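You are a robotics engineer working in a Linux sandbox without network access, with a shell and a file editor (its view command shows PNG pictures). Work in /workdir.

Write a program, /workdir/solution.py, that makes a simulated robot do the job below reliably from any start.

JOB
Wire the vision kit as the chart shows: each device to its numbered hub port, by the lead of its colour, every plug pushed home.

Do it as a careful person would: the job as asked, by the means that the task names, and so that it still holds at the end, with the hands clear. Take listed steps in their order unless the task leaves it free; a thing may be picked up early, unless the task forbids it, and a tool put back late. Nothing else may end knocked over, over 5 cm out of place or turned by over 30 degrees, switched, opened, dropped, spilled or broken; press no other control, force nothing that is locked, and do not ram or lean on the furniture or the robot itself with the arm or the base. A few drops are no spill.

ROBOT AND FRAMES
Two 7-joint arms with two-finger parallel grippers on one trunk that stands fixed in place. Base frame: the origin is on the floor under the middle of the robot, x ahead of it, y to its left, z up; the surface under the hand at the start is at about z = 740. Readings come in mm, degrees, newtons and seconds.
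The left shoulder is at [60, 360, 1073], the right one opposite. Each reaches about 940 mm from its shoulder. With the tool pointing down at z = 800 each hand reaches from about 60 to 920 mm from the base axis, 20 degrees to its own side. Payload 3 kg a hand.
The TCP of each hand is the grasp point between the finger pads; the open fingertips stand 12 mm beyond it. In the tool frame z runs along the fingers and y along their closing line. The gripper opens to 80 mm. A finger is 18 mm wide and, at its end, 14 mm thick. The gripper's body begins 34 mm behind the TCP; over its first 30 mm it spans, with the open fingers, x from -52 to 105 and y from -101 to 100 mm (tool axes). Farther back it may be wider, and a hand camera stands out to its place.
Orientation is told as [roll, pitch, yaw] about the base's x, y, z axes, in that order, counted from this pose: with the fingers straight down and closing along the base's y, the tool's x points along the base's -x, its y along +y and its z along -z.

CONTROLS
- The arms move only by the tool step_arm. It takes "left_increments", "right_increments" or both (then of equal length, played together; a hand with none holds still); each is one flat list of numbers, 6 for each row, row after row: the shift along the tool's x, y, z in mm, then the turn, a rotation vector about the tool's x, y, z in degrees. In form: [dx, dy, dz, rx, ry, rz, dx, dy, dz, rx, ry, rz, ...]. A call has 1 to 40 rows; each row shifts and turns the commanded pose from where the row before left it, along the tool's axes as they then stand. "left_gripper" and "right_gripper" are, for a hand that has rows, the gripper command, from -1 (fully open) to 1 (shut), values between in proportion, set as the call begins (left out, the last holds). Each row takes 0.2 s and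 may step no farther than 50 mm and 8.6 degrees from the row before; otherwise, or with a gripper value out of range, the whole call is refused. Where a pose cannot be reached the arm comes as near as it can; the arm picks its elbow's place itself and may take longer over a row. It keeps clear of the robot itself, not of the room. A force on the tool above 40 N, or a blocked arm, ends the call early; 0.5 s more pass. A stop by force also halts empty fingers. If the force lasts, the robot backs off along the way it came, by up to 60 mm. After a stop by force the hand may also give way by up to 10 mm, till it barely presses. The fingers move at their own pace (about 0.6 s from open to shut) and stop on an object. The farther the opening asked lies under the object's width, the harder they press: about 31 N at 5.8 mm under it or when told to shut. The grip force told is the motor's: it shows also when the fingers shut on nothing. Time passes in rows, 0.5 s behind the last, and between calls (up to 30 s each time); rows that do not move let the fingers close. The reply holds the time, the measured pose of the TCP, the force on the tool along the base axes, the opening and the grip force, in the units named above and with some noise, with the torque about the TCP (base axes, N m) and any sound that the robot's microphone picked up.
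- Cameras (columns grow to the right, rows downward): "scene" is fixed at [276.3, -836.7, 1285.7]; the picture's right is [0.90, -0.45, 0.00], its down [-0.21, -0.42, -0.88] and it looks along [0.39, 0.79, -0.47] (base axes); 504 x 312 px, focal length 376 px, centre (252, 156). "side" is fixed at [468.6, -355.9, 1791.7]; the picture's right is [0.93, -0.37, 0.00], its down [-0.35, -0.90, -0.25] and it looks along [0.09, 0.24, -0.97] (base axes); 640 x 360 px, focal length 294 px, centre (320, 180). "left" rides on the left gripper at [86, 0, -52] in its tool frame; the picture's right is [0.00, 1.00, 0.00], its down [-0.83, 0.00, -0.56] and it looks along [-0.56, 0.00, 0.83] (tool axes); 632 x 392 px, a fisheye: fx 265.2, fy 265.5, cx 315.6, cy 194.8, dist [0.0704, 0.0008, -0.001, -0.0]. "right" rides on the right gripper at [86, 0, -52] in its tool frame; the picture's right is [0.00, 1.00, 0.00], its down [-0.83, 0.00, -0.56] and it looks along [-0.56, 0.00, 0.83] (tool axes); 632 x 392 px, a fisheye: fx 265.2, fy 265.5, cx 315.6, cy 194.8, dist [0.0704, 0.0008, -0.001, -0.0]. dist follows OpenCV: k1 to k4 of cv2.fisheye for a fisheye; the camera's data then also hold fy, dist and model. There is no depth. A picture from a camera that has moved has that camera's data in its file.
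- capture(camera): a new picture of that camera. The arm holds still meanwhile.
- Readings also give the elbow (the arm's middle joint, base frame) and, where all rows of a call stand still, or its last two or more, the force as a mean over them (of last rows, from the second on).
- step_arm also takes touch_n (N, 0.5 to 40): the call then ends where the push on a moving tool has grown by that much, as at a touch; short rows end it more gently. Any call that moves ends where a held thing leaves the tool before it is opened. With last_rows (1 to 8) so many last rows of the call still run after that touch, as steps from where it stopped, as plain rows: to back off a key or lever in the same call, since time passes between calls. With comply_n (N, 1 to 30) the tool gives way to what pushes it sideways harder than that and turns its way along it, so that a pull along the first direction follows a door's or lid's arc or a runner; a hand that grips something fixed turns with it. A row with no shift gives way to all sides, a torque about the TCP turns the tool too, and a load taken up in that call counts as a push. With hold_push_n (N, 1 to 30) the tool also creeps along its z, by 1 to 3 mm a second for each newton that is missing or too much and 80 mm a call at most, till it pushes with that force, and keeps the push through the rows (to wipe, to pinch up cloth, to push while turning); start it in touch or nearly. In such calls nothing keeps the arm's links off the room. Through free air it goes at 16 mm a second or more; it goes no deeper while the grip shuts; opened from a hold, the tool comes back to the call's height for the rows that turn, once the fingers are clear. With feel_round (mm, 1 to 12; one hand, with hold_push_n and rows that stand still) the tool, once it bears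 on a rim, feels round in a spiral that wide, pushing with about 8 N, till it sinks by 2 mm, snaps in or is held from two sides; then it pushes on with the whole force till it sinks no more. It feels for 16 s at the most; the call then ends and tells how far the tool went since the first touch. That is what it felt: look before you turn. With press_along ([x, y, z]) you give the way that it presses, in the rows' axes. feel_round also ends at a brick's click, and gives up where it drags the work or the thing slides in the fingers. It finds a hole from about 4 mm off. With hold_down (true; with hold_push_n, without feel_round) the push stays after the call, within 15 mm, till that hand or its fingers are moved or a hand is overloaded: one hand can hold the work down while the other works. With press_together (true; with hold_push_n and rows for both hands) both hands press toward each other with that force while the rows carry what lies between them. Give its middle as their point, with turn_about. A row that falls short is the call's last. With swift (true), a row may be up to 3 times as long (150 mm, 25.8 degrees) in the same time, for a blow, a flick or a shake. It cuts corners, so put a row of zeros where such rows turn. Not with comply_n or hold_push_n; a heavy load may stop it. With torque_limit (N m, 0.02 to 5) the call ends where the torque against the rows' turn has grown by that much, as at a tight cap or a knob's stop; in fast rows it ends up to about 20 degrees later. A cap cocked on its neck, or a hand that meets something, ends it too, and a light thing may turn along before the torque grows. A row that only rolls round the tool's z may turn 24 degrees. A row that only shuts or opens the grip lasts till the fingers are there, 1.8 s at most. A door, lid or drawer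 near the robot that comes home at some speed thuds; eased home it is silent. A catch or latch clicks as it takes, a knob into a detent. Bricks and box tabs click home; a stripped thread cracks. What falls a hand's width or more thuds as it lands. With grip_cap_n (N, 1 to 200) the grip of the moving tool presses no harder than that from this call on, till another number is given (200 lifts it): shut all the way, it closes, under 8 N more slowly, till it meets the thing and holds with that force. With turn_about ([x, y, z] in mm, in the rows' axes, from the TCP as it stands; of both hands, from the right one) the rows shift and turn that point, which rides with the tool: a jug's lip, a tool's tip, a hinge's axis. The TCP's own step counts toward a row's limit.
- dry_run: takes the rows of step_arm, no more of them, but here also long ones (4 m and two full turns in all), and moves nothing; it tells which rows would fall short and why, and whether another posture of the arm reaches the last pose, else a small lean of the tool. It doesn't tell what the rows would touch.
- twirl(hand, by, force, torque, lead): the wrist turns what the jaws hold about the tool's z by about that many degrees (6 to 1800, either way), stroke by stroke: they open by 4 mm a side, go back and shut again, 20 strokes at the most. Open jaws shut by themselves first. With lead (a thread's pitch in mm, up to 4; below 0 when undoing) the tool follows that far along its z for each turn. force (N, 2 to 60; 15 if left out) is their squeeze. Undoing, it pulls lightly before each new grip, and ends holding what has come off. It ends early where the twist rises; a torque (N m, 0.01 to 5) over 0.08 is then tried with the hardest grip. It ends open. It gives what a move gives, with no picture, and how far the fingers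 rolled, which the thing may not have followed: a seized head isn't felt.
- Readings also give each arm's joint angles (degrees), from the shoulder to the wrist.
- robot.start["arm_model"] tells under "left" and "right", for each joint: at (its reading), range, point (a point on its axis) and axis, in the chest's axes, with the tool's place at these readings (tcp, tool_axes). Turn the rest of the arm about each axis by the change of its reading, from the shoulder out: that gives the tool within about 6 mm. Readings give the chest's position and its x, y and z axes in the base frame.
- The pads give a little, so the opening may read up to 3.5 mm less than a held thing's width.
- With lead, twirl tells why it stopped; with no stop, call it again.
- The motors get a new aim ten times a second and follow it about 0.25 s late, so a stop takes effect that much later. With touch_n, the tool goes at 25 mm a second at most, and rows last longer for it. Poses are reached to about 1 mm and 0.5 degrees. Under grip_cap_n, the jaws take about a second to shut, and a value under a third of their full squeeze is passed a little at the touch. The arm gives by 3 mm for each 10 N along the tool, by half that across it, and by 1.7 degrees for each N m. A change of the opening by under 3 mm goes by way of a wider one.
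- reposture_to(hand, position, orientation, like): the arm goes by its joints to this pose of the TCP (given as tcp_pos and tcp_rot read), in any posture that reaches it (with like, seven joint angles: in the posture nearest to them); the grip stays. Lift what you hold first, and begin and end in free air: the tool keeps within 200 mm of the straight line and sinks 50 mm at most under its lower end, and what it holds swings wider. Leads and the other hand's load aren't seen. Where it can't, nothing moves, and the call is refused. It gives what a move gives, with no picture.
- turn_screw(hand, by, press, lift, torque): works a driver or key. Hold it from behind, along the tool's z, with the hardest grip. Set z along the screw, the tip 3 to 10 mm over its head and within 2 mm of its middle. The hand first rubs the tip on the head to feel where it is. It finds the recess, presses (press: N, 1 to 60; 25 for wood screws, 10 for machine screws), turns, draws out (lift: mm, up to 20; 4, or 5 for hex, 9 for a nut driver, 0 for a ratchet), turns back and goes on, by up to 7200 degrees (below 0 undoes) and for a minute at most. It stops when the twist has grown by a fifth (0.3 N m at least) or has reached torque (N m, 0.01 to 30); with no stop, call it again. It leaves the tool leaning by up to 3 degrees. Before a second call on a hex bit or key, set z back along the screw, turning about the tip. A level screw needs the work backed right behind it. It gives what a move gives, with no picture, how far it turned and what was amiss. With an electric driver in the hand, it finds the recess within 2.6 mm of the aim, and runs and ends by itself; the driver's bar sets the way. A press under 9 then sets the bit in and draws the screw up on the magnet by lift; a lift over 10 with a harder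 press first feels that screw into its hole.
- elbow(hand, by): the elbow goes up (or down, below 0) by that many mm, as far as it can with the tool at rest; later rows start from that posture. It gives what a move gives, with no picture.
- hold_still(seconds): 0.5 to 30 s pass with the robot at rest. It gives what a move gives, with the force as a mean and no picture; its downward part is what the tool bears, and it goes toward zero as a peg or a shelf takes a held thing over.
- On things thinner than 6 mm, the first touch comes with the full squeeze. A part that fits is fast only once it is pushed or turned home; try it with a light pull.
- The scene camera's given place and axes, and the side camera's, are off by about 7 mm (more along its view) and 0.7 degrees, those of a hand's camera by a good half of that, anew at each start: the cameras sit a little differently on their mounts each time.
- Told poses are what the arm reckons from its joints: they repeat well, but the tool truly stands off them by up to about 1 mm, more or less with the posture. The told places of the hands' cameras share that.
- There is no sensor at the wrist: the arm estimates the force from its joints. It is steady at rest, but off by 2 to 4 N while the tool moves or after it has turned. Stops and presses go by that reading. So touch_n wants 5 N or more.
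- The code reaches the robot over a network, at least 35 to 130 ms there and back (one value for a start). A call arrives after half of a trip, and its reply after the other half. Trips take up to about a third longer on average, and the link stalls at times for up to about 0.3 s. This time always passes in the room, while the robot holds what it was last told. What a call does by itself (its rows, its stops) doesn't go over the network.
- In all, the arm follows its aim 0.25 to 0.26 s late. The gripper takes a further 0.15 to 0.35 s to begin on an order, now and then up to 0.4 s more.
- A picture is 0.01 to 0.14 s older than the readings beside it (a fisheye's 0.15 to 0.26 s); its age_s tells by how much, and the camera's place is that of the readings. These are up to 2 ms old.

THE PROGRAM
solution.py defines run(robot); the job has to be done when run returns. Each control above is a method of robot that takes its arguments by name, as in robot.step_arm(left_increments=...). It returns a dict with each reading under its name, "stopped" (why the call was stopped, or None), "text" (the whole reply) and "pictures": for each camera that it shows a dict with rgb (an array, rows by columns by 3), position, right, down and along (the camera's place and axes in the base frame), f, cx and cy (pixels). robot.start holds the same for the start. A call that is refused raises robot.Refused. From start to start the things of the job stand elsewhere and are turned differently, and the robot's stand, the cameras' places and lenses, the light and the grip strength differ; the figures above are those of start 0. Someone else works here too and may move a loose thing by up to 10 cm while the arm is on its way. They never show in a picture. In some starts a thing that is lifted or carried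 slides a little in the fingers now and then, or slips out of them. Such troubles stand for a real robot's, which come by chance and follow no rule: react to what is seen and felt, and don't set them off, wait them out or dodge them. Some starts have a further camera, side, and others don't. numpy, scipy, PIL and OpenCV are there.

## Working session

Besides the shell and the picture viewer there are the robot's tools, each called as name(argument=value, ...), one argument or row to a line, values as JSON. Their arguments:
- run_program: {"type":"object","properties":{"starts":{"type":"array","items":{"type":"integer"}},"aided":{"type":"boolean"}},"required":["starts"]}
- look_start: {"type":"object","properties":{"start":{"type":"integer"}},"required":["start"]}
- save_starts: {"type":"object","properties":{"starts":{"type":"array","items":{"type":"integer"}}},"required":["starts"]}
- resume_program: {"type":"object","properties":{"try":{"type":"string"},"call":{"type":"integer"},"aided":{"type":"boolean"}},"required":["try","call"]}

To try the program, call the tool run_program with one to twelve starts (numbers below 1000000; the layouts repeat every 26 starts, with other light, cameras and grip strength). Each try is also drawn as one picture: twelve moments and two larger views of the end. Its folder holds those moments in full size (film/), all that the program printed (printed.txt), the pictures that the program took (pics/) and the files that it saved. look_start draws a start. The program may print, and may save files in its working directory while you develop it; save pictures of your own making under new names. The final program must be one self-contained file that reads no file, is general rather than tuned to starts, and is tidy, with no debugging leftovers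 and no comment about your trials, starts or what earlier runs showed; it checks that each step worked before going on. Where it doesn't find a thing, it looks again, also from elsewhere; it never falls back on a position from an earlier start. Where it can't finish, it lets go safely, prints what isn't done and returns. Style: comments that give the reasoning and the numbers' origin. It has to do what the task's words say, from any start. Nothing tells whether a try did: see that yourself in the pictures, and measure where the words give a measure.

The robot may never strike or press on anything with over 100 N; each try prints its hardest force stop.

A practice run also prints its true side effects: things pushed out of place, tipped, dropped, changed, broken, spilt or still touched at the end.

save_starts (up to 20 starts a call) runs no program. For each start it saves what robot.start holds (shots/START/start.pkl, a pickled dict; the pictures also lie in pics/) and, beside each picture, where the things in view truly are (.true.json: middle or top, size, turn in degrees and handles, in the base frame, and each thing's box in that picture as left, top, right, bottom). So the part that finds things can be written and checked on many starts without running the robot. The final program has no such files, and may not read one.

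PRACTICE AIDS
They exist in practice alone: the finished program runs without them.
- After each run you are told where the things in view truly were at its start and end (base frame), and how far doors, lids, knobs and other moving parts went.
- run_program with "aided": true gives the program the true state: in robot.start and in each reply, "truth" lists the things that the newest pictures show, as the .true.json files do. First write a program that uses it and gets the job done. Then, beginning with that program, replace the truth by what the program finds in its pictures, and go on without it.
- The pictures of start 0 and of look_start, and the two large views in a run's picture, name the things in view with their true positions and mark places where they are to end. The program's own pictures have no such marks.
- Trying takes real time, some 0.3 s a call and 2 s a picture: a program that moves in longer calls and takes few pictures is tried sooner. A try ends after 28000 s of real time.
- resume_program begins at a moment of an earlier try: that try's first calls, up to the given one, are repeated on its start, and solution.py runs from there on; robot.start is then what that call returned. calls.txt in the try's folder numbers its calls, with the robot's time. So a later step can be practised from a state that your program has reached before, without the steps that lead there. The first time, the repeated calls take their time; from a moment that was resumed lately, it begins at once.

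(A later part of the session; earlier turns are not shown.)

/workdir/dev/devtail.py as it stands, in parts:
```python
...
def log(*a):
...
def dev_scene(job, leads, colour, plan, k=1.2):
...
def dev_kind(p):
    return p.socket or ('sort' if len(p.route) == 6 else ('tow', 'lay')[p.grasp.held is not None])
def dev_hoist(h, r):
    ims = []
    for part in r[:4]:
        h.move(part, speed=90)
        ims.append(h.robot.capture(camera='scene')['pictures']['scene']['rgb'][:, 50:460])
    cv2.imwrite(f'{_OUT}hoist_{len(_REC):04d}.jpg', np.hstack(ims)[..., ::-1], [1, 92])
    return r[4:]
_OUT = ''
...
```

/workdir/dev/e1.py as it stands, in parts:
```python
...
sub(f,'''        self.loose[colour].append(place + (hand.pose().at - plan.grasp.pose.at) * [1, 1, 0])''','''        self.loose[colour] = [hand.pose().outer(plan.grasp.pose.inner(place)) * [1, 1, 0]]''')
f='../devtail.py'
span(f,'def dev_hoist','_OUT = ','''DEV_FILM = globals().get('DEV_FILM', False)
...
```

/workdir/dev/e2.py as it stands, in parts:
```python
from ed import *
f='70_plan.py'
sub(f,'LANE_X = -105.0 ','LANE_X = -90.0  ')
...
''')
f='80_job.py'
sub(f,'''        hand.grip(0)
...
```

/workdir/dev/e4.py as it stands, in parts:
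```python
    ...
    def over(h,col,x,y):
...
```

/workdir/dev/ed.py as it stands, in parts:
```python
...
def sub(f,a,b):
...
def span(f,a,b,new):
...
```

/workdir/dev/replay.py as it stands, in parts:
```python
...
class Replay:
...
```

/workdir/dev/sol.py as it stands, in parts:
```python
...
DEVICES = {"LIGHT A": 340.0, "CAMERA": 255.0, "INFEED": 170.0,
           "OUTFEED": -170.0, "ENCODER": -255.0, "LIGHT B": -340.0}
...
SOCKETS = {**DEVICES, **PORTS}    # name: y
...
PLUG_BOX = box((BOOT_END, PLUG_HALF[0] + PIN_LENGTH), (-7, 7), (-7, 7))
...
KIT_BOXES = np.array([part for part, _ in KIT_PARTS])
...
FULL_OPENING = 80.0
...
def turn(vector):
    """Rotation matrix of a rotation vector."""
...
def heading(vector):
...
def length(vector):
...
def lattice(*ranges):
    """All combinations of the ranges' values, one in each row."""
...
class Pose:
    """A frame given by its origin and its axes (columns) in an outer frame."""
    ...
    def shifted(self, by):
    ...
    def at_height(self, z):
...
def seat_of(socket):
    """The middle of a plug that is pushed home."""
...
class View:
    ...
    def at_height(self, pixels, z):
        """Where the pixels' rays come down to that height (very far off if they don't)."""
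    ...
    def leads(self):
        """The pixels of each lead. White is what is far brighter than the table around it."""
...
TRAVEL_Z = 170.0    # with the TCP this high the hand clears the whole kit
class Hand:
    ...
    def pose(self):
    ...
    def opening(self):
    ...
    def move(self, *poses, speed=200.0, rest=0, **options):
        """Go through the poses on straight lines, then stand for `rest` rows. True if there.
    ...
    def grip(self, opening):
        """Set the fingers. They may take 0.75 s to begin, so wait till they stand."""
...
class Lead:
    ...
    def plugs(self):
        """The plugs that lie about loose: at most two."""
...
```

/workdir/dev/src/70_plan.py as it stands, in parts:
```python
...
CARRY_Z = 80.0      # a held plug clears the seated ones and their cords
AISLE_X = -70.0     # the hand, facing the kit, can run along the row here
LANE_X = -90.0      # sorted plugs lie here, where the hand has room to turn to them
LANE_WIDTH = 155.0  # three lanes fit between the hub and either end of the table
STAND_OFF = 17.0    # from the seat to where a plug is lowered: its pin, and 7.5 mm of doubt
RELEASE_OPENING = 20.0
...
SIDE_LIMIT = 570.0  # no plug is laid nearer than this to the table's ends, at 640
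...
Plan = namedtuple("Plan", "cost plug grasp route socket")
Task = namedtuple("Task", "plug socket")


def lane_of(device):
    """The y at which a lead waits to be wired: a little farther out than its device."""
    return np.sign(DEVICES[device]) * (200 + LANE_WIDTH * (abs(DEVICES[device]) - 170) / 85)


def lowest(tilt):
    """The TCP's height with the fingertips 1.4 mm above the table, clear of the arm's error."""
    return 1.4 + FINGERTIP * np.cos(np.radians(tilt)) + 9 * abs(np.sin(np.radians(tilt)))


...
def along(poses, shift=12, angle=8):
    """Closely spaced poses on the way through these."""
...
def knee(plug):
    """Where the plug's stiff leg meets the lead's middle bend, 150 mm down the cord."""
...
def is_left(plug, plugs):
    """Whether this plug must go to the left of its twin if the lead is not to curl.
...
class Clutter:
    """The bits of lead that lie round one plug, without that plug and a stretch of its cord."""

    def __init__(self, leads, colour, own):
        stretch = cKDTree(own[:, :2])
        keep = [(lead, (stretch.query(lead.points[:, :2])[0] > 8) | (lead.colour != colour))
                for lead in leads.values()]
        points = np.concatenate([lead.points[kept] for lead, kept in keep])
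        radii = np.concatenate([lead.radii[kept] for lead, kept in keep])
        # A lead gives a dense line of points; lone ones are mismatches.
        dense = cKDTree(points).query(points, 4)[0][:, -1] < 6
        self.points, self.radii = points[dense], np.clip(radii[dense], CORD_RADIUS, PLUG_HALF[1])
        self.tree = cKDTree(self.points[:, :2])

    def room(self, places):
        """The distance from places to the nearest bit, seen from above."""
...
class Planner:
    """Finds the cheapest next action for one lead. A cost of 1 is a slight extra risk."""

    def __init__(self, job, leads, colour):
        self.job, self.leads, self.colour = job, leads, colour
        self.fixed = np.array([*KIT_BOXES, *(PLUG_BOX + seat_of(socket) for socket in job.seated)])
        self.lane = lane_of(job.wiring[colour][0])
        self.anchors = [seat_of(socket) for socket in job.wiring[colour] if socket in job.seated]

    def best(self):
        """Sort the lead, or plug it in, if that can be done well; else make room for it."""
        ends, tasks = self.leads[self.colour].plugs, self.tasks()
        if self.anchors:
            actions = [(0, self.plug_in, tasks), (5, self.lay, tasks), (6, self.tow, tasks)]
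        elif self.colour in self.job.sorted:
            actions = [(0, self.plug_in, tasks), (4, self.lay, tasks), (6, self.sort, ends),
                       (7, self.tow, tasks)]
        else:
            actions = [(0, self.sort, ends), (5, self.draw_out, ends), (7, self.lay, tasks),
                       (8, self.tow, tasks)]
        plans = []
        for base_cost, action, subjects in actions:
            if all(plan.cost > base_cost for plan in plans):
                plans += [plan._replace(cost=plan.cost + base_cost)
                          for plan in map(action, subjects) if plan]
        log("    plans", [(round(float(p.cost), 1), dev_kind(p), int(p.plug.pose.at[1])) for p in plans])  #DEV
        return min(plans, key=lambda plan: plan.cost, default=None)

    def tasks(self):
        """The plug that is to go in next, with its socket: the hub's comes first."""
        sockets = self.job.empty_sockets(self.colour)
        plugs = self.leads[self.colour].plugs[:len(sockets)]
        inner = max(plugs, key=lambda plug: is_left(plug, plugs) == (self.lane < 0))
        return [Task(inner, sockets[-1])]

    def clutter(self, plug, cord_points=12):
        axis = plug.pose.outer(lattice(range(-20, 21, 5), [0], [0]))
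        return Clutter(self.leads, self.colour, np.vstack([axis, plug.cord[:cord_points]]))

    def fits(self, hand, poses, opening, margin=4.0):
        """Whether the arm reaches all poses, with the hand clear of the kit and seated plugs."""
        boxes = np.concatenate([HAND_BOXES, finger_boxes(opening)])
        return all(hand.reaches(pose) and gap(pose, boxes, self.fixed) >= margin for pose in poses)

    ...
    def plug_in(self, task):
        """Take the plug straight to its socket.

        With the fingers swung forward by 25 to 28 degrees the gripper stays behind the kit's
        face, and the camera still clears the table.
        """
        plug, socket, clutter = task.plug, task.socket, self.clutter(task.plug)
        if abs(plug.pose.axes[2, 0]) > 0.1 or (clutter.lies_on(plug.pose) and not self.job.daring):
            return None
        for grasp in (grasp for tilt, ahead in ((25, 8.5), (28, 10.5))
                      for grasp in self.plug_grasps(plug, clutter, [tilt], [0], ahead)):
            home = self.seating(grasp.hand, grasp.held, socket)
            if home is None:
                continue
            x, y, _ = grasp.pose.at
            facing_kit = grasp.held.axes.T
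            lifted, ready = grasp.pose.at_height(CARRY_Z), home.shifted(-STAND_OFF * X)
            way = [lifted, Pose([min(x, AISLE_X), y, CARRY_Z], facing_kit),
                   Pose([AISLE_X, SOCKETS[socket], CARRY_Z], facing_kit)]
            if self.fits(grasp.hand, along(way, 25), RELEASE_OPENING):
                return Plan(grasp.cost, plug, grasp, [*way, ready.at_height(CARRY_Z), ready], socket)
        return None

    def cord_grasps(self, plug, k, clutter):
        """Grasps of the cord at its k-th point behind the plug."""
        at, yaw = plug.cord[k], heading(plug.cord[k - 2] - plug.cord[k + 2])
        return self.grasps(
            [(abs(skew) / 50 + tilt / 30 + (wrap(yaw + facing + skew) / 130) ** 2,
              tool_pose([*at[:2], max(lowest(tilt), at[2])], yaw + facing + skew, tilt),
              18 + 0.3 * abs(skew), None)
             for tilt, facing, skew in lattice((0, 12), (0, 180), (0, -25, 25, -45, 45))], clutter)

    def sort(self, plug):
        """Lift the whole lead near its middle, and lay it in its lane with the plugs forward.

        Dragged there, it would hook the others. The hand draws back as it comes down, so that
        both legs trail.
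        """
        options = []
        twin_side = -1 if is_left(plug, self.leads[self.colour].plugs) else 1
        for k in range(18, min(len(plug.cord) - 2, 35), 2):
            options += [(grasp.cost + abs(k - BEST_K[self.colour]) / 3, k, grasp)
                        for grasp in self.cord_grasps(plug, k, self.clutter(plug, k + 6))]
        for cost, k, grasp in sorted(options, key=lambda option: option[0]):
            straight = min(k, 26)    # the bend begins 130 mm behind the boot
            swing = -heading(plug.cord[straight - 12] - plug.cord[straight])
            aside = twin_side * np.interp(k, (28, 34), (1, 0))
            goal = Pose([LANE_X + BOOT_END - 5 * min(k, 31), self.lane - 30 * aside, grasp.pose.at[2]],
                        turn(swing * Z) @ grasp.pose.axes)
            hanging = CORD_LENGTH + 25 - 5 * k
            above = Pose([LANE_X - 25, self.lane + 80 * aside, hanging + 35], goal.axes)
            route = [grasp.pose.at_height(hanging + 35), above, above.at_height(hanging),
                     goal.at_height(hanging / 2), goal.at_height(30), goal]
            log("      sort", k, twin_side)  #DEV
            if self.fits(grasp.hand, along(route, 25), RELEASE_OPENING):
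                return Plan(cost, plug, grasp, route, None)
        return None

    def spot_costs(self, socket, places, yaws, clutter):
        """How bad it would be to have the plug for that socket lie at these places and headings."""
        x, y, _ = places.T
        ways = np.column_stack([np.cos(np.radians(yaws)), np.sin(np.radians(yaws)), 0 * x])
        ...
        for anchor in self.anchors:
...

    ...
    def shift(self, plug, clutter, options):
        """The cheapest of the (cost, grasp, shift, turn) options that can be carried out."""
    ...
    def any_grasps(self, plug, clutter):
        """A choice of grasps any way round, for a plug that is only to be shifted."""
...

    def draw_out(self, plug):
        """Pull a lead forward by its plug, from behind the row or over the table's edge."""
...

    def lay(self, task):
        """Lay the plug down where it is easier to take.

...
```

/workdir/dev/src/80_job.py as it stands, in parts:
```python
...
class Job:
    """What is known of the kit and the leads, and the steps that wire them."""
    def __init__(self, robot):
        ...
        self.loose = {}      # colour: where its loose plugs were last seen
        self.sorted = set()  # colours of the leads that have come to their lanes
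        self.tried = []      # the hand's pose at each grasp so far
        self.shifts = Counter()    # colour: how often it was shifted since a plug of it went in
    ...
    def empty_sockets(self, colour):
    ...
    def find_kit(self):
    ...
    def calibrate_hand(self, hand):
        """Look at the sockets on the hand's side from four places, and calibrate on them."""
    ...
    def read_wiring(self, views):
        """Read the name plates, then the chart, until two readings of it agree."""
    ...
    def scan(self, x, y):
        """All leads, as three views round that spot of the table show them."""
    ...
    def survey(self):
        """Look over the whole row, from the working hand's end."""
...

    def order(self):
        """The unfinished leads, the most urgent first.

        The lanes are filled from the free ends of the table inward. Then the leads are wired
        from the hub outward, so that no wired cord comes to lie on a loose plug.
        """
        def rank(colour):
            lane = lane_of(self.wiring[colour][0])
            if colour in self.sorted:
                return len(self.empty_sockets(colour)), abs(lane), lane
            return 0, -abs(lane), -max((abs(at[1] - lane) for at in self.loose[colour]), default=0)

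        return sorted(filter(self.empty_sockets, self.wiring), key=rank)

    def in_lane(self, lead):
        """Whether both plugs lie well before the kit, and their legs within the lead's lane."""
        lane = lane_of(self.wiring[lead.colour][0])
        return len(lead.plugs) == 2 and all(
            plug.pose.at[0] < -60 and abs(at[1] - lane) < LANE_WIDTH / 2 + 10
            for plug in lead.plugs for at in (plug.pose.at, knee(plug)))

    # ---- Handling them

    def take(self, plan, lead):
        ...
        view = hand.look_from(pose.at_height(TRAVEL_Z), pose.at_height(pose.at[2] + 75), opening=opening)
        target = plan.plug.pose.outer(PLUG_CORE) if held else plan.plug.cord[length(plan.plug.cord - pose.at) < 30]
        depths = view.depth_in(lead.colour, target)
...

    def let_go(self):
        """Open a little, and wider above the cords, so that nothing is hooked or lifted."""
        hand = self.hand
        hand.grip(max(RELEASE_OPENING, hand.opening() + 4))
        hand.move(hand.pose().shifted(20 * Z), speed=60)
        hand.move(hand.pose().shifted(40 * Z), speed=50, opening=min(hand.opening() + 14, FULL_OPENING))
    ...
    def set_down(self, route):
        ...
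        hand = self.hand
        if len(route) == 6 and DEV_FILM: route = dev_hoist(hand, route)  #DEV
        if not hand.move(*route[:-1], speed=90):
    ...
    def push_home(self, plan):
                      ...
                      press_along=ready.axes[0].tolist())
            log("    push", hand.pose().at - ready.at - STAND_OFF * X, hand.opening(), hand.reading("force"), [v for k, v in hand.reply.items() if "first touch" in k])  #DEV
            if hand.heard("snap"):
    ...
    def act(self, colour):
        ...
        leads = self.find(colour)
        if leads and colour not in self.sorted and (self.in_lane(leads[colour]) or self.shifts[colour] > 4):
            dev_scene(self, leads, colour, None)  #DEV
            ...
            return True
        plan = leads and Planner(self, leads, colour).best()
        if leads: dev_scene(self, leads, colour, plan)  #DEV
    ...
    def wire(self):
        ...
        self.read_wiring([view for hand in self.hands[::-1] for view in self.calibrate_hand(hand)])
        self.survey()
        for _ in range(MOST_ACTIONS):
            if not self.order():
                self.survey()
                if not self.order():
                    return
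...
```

```bash
cd /workdir/dev; cp -r src src_015; cat > e3.py <<'E'
from ed import *
f='70_plan.py'
span(f,'LANE_X = ','STAND_OFF','''SWEEP_Z = 200.0     # a trailing cord clears what lies on the table
HANG_Z = 440.0      # a lead that hangs from one plug clears the wired cords
TRAIL = 280.0       # how far to the side of a carried plug its twin trails
''')
sub(f,'''Task = namedtuple("Task", "plug socket")''','''# hoist: whether the whole lead is to be lifted on the way, or its other plug left to trail.
Task = namedtuple("Task", "cost plug socket hoist")''')
span(f,'def lane_of','def lowest','''def lane_of(device):
    """The y at which a lead can wait for its turn: the outermost ones beyond the row's ends."""
    return 2 * DEVICES[device] - 145 * np.sign(DEVICES[device])


''')
sub(f,'''    def __init__(self, leads, colour, own):
        stretch = cKDTree(own[:, :2])
        keep = [(lead, (stretch.query(lead.points[:, :2])[0] > 8) | (lead.colour != colour))
                for lead in leads.values()]''','''    def __init__(self, leads, colour, own):
        stretch = cKDTree(own[:, :2])
        keep = [(lead, (stretch.query(lead.points[:, :2])[0] > 8) | (lead.colour != colour))
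                for lead in leads.values()]''')
span(f,'    def __init__(self, job, leads, colour):','    def clutter(self','''    def __init__(self, job, leads, colour):
        self.job, self.leads, self.colour = job, leads, colour
        self.fixed = np.array([*KIT_BOXES, *(PLUG_BOX + seat_of(socket) for socket in job.seated)])
        self.anchors = [seat_of(socket) for socket in job.wiring[colour] if socket in job.seated]
        self.sockets = sorted(job.empty_sockets(colour), key=SOCKETS.get)
        self.plugs = leads[colour].plugs[:len(self.sockets)]

    def best(self):
        """Do what is due if that can be done well; else bring the lead to where it can."""
        if self.colour in self.job.in_the_way:
            actions = {self.set_aside: 0, self.tow: 5, self.lay: 6}
        elif self.anchors:
            actions = {self.plug_in: 0, self.lay: 5, self.tow: 6}
        else:
            actions = {self.plug_in: 0, self.draw_out: 4, self.lay: 5, self.tow: 6, self.set_aside: 8}
        tasks = sorted(map(self.task, self.plugs), key=lambda task: task.cost)
        plans = []
        for (action, cost), task in itertools.product(actions.items(), tasks):
            cost += tasks[0].cost if action == self.set_aside else task.cost
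            if all(plan.cost > cost for plan in plans) and (plan := action(task)):
                plans.append(plan._replace(cost=plan.cost + cost))
        log("    plans", [(round(float(t.cost), 1), t.socket, t.hoist) for t in tasks], [(round(float(p.cost), 1), dev_kind(p), int(p.plug.pose.at[1])) for p in plans])  #DEV
        return min(plans, key=lambda plan: plan.cost, default=None)

    def task(self, plug):
        """Where that plug is to go, and how, so that its twin comes to lie in the open."""
        if self.anchors:
            return Task(0, plug, self.sockets[0], False)
        side, socket = (-1, self.sockets[1]) if is_left(plug, self.plugs) else (1, self.sockets[0])
        others = Clutter(self.leads, self.colour, self.leads[self.colour].points)
        # A hoisted plug swings, so it may come down anywhere along this stretch.
        spots = lattice([-150], SOCKETS[socket] + side * np.arange(140, TRAIL, 20))
        tasks = [Task(2 + np.maximum(50 - others.room(spots), 0).mean() / 4, plug, socket, True)]
        for x, y, _ in (twin.pose.at for twin in self.plugs if twin is not plug):
            aside = side * (y - SOCKETS[socket])
            if 120 < aside < (np.inf if x < -10 else TRAIL):
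                spots = lattice([x], SOCKETS[socket] + side * np.linspace(min(aside, TRAIL), aside, 20))
                tasks.append(Task(max(35 - others.room(spots).min(), 0) / 8, plug, socket, False))
        return min(tasks, key=lambda task: task.cost)

''')
span(f,'            x, y, _ = grasp.pose.at\n            facing_kit','    def cord_grasps','''            way = self.carrying(grasp, task)
            if self.fits(grasp.hand, along(way, 25), RELEASE_OPENING):
                ready = home.shifted(-STAND_OFF * X)
                return Plan(grasp.cost, plug, grasp, [*way, ready.at_height(CARRY_Z), ready], socket)
        return None

    def carrying(self, grasp, task):
        """The hand's poses from the grasp to the aisle before the socket.

        A hoisted lead is brought down in an arc, so that its other plug trails on a taut cord.
        """
        (x, y, _), goal = grasp.pose.at, SOCKETS[task.socket]
        if self.anchors:
            places = [(min(x, AISLE_X), y, CARRY_Z)]
        elif task.hoist:
            side = 1 if task.socket == self.sockets[0] else -1
            places = [(-120, y, HANG_Z)] + [
                (AISLE_X - 30 * np.cos(angle), goal + side * 370 * (1 - np.sin(angle)),
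                 CARRY_Z + (HANG_Z - CARRY_Z) * np.cos(angle)) for angle in np.radians([0, 22, 45, 67])]
        else:
            places = [(-110, y, SWEEP_Z), (-110, goal, SWEEP_Z)]
        return [grasp.pose.at_height(CARRY_Z if self.anchors else TRAVEL_Z),
                *(Pose(at, grasp.held.axes.T) for at in [*places, (AISLE_X, goal, CARRY_Z)])]

''')
span(f,'    def sort(self','    def spot_costs','''    def set_aside(self, task):
        """Lift the whole lead by its middle, and lay it in its lane with the plugs forward.

        Dragged there, it would hook the others. The hand draws back as it comes down, so that
        both legs trail side by side and no loop stands up round a finger.
        """
        plug, lane = task.plug, lane_of(self.job.wiring[self.colour][0])
        options = [(grasp.cost + abs(k - 34) / 3, k, grasp)
                   for k in range(24, min(len(plug.cord) - 2, 37))
                   for grasp in self.cord_grasps(plug, k, self.clutter(plug, k + 6))]
        for cost, k, grasp in sorted(options, key=lambda option: option[0]):
            across = 90 if is_left(plug, self.plugs) else -90
            axes = turn((across - heading(plug.cord[k - 2] - plug.cord[k + 2])) * Z) @ grasp.pose.axes
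            hanging = 215 + 5 * abs(k - 34)
            landing, top = 0 if abs(lane) > 480 else -110, hanging + 45
            route = [grasp.pose.at_height(hanging / 2), *(Pose(at, axes) for at in (
                (-140, grasp.pose.at[1], top), (-140, lane, top), (landing, lane, hanging + 15),
                (-230, lane, hanging / 2), (-250, lane, 30), (-250, lane, lowest(12))))]
            route[-1].at[2] = min(route[-1].at[2], grasp.pose.at[2])
            if self.fits(grasp.hand, along(route, 25), RELEASE_OPENING):
                log("      sort", k, across)  #DEV
                return Plan(cost, plug, grasp, route, None)
        return None

''')
span(f,'    def draw_out(self','    def lay(self','''    def draw_out(self, task):
        """Pull a plug that lies beside the row outward; its cord may run behind the devices."""
        plug, clutter = task.plug, self.clutter(task.plug)
        x, y, _ = plug.pose.at
        if x < -10 or not 370 < abs(y) < SIDE_LIMIT - 50:
            return None
        return self.shift(plug, clutter, [(grasp.cost / 2, grasp, (np.sign(y) * SIDE_LIMIT - y) * Y, 0)
                                          for grasp in self.any_grasps(plug, clutter)])

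''')
f='80_job.py'
sub(f,'''        self.sorted = set()  # colours of the leads that have come to their lanes
''','''        self.in_the_way = set()    # colours of the leads that are yet to be set aside
''')
span(f,'    def order(self):','    # ---- Handling','''    def order(self):
        """The unfinished leads, the most urgent first.

        They are wired from the hub outward, so each one's second plug lies outside the cords
        wired so far. Of two that are as far out, the one with farther to go is first.
        """
        def rank(colour):
            lane = lane_of(self.wiring[colour][0])
            way = max((abs(at[1] - lane) for at in self.loose[colour]), default=0)
            if colour in self.in_the_way:
                return 0, way
            return len(self.empty_sockets(colour)), abs(lane), -self.shifts[colour], -way

        return sorted(filter(self.empty_sockets, self.wiring), key=rank)

    def lies_aside(self, lead):
        """Whether the lead's plugs and legs lie beyond the ends of the row."""
        side = np.sign(DEVICES[self.wiring[lead.colour][0]])
        return all(side * at[1] > 410 for plug in lead.plugs for at in (plug.pose.at, knee(plug)))

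''')
span(f,'        if leads and colour not in self.sorted','        plan = leads and','''        if leads and colour in self.in_the_way and (self.lies_aside(leads[colour]) or self.shifts[colour] > 5):
            dev_scene(self, leads, colour, None)  #DEV
            self.in_the_way.remove(colour)
            self.shifts[colour] = 0
            return True
''')
sub(f,'''        self.survey()
        for _ in''','''        self.survey()
        # The outermost devices' leads come last; till then they would be buried or run over.
        self.in_the_way = {colour for colour, (device, _) in self.wiring.items()
                           if abs(DEVICES[device]) == max(DEVICES.values())}
        for _ in''')
sub(f,'length(plan.plug.cord - pose.at) < 30]','length(plan.plug.cord - pose.at) < 20]')
sub(f,'len(route) == 6 and','len(route) == 7 and')
sub(f,'''    def let_go(self):
        """Open a little, and wider above the cords, so that nothing is hooked or lifted."""
        hand = self.hand
        hand.grip(max(RELEASE_OPENING, hand.opening() + 4))''','''    def let_go(self):
        """Open a little, and wider above the cords, so that nothing is hooked or lifted."""
        hand = self.hand
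        in_the_open = abs(hand.pose().at[1]) > 480
        hand.grip(min(max(50 if in_the_open else RELEASE_OPENING, hand.opening() + 4), FULL_OPENING))''')
f='../devtail.py'
sub(f,'len(p.route) == 6','len(p.route) == 7')
sub(f,'''    for part in r[:4]:
        h.move(part, speed=90)''','''    for part in (r[:2], r[2:4], r[4:5]):
        h.move(*part, speed=90)''')
sub(f,'return r[4:]','return r[5:]')
E
python3 e3.py; cat > x1.py <<'E'
MOST_ACTIONS=32
E
./build.sh dev/x1.py
cat > t_plan.py <<'E'
import sys,sol as S,numpy as np,time
from replay import *
S._OUT='/tmp/'
for run in sys.argv[1:]:
    r=Replay(run,56); j=S.Job(r); L=S.log; S.log=lambda *a:None
    j.find_kit(); j.read_wiring([v for h in j.hands[::-1] for v in j.calibrate_hand(h)])
    scans={}
    for y in j.hand.side*np.array([310,105,-105,-310]): scans[y]=j.scan(-70,y)
    j.in_the_way={'yellow','blue'}
    for c,y in (('yellow',105),('blue',-105),('green',105),('red',310),('purple',-310)):
        scans[y][c].plugs; S.log=lambda *a:print(run,c,*a); t=time.time()
        if scans[y][c].plugs: S.Planner(j,scans[y],c).best()
        S.log=lambda *a:None
E
python3 t_plan.py 013_start3 015_start15 014_start4
```

```text
013_start3 yellow       sort 34 90
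013_start3 yellow       sort 34 -90
013_start3 yellow     plans [(0.0, 'LIGHT A', False), (4.1, 'HUB 1', True)] [(0.9, 'sort', 129), (0.4, 'sort', 88)]
013_start3 blue       sort 33 -90
013_start3 blue       sort 34 90
013_start3 blue     plans [(0.0, 'LIGHT B', False), (4.2, 'HUB 6', True)] [(0.6, 'sort', -167), (0.4, 'sort', -137)]
013_start3 green     plans [(2.4, 'OUTFEED', False), (11.5, 'HUB 2', True)] [(3.1, 'OUTFEED', 194)]
013_start3 red     plans [(9.1, 'HUB 3', True), (11.1, 'CAMERA', True)] [(19.2, 'lay', 408)]
013_start3 purple     plans [(0.0, 'HUB 5', False), (11.6, 'ENCODER', True)] [(1.8, 'HUB 5', -254)]
015_start15 yellow       sort 24 -90
015_start15 yellow     plans [(0.0, 'LIGHT A', False), (9.6, 'HUB 1', True)] [(5.5, 'sort', 79), (5.7, 'tow', 106)]
015_start15 blue       sort 33 -90
015_start15 blue       sort 34 90
015_start15 blue     plans [(2.0, 'LIGHT B', False), (3.2, 'HUB 6', True)] [(2.4, 'sort', -175), (2.3, 'sort', -132)]
015_start15 green     plans [(2.3, 'OUTFEED', False), (11.5, 'HUB 2', True)] [(2.7, 'OUTFEED', 99)]
015_start15 red     plans [(0.0, 'HUB 3', False), (11.2, 'CAMERA', True)] [(2.8, 'HUB 3', 357)]
015_start15 purple     plans [(2.2, 'HUB 5', False), (12.3, 'ENCODER', True)] [(3.3, 'HUB 5', -273)]
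014_start4 yellow       sort 34 90
014_start4 yellow       sort 33 -90
014_start4 yellow     plans [(0.0, 'LIGHT A', False), (3.9, 'HUB 1', True)] [(0.7, 'sort', 106), (1.1, 'sort', 72)]
014_start4 blue       sort 24 -90
014_start4 blue       sort 34 90
014_start4 blue     plans [(0.0, 'LIGHT B', False), (7.4, 'HUB 6', True)] [(5.7, 'sort', -151), (1.5, 'sort', -117)]
014_start4 green     plans [(1.3, 'OUTFEED', False), (12.3, 'HUB 2', True)] [(2.0, 'OUTFEED', 165)]
014_start4 red       sort 30 90
014_start4 red     plans [(2.4, 'HUB 3', False), (11.0, 'CAMERA', True)] [(18.6, 'lay', 344), (19.1, 'tow', 344), (12.9, 'sort', 344)]
014_start4 purple     plans [(0.0, 'HUB 5', False), (11.9, 'ENCODER', True)] [(11.9, 'ENCODER', -251), (7.3, 'lay', -202), (11.4, 'tow', -202)]
```

```bash
cd /workdir/dev && wc -l src/*.py && cat build.sh && cat x1.py && cat devtail.py && ls ../runs | tail -15
```

```text
  206 src/10_head.py
  182 src/20_view.py
  118 src/30_hand.py
  117 src/40_kit.py
  133 src/50_chart.py
  162 src/60_leads.py
  386 src/70_plan.py
  300 src/80_job.py
 1604 total
#!/bin/bash
# usage: build.sh [final | extra.py]
cd /workdir
if [ "$1" = final ]; then cat dev/src/*.py | grep -v '#DEV$' > solution.py
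else cat dev/src/*.py $1 dev/devtail.py > solution.py; cat dev/src/*.py $1 dev/devtail.py > dev/sol.py; fi
python3 -m py_compile solution.py
MOST_ACTIONS=32


# ---- development harness (not part of the final program) ----
import pickle as _pk, time as _tm
np.set_printoptions(precision=1, suppress=True, linewidth=200)
_REC = []; _LOG = None
def log(*a):
    t = next((r[2]['time_s'] for r in _REC[::-1] if isinstance(r[2], dict) and 'time_s' in r[2]), 0)
    print(f'[{len(_REC)} {t:.0f}s]', *[round(float(x), 2) if isinstance(x, (float, np.floating)) else x for x in a], flush=True, file=_LOG)
class _Recorder:
    def __init__(s, robot): s.r = robot; s.start = robot.start; s.Refused = robot.Refused
    def __getattr__(s, n):
        def f(**kw):
            try: r = getattr(s.r, n)(**kw)
            except s.Refused as e:
                _REC.append((n, kw, str(e))); log('REFUSED', n, e); raise
            q = {k: v for k, v in r.items() if k not in ('pictures', 'text')}
            q['pictures'] = {c: {k: v for k, v in p.items() if k != 'rgb'} for c, p in r.get('pictures', {}).items()}
            _REC.append((n, dict(kw), q))
            if (r.get('heard') or r.get('stopped')) and not (r.get('heard') == 'snap' and 'it sank' in (r.get('stopped') or '')): log('   !', n, r.get('heard'), (r.get('stopped') or '')[:130])
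            return r
        return f
_C={'red':(255,0,0),'yellow':(255,255,0),'green':(0,255,0),'blue':(0,140,255),'purple':(255,0,255),'white':(255,255,255)}
def dev_scene(job, leads, colour, plan, k=1.2):
    views = leads[colour].views; y0 = views[1].camera.at[1]
    W, H = int(520*k), int(400*k)
    P = lambda p: np.int32(np.stack([(y0+260-p[...,1])*k, (100-p[...,0])*k], -1).round())
    px = np.float32(views[1].project(lattice(100-np.arange(H)/k, y0+260-np.arange(W)/k, [2]))).reshape(H, W, 2)
    im = (cv2.remap(views[1].rgb, px, None, 1)*.7).astype(np.uint8)
    for b in [*KIT_BOXES, *(PLUG_BOX+seat_of(s) for s in job.seated)]: cv2.rectangle(im, *map(tuple, P(b).tolist()), (0,110,110))
    for c, l in leads.items():
        for p, q in zip(l.points, P(l.points).tolist()): cv2.circle(im, tuple(q), 0 if p[2] < 14 else 1, _C[c])
    for pl in leads[colour].plugs:
        cv2.polylines(im, [P(pl.pose.outer([[-13,6.5,0],[13,6.5,0],[22,0,0],[13,-6.5,0],[-13,-6.5,0]]))], True, (0,255,255))
        for p in pl.cord[::3]: cv2.circle(im, tuple(P(p).tolist()), 3, (0,0,0))
    text = f'{len(_REC)} {colour} none'
    if plan:
        g = plan.grasp; kind = dev_kind(plan)
        yaw = lambda p: round(float(wrap(heading(p.axes[:, 1])-90)))
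        text = f'{len(_REC)} {colour} {kind} {g.hand.name} c{plan.cost:.1f}'
        log('ACT', text, g.pose.at, 'yaw', yaw(g.pose), 'tilt', round(float(np.degrees(np.arccos(-g.pose.axes[2,2])))), 'open', g.opening, '->', plan.route[-1].at, yaw(plan.route[-1]), 'z', plan.route[1].at[2])
        for pose, col in ((g.pose, (255,150,0)), (plan.route[-1], (150,150,255))):
            for lo, hi in [*finger_boxes(g.opening)[:2], *HAND_BOXES[[0,4]]][:4 if pose is g.pose else 2]:
                cv2.polylines(im, [cv2.convexHull(P(pose.outer(lattice(*zip(lo, hi)))))], True, col)
    else: log('NOPLAN', colour)
    cv2.putText(im, text, (4, H-8), 0, .6, (255,255,255), 1)
    cv2.imwrite(f'{_OUT}act_{len(_REC):04d}.jpg', im[..., ::-1], [1, 92])
DEV_FILM = globals().get('DEV_FILM', False)
def dev_kind(p):
    return p.socket or ('sort' if len(p.route) == 7 else ('tow', 'lay')[p.grasp.held is not None])
def dev_hoist(h, r):
    ims = []
    for part in (r[:2], r[2:4], r[4:5]):
        h.move(*part, speed=90)
        ims.append(h.robot.capture(camera='scene')['pictures']['scene']['rgb'][:, 50:460])
    cv2.imwrite(f'{_OUT}hoist_{len(_REC):04d}.jpg', np.hstack(ims)[..., ::-1], [1, 92])
    return r[5:]
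_OUT = ''
_run = globals().get('run')
def run(robot):
    global _LOG
    t = _tm.time()
    if getattr(robot, 'replay', False) is not True: _LOG = open('log.txt', 'w')
    try: _run(_Recorder(robot))
    finally:
        log('real', _tm.time() - t, 'cpu', _tm.process_time())
        if getattr(robot, 'replay', False) is not True:
            _pk.dump((robot.start, _REC), open('rec.pkl', 'wb'))

012_start7
012_start8
012_start9
013_start11
013_start3
013_start5
014_start11
014_start4
014_start5
015_start11
015_start13
015_start15
015_start19
015_start23
015_start5
```

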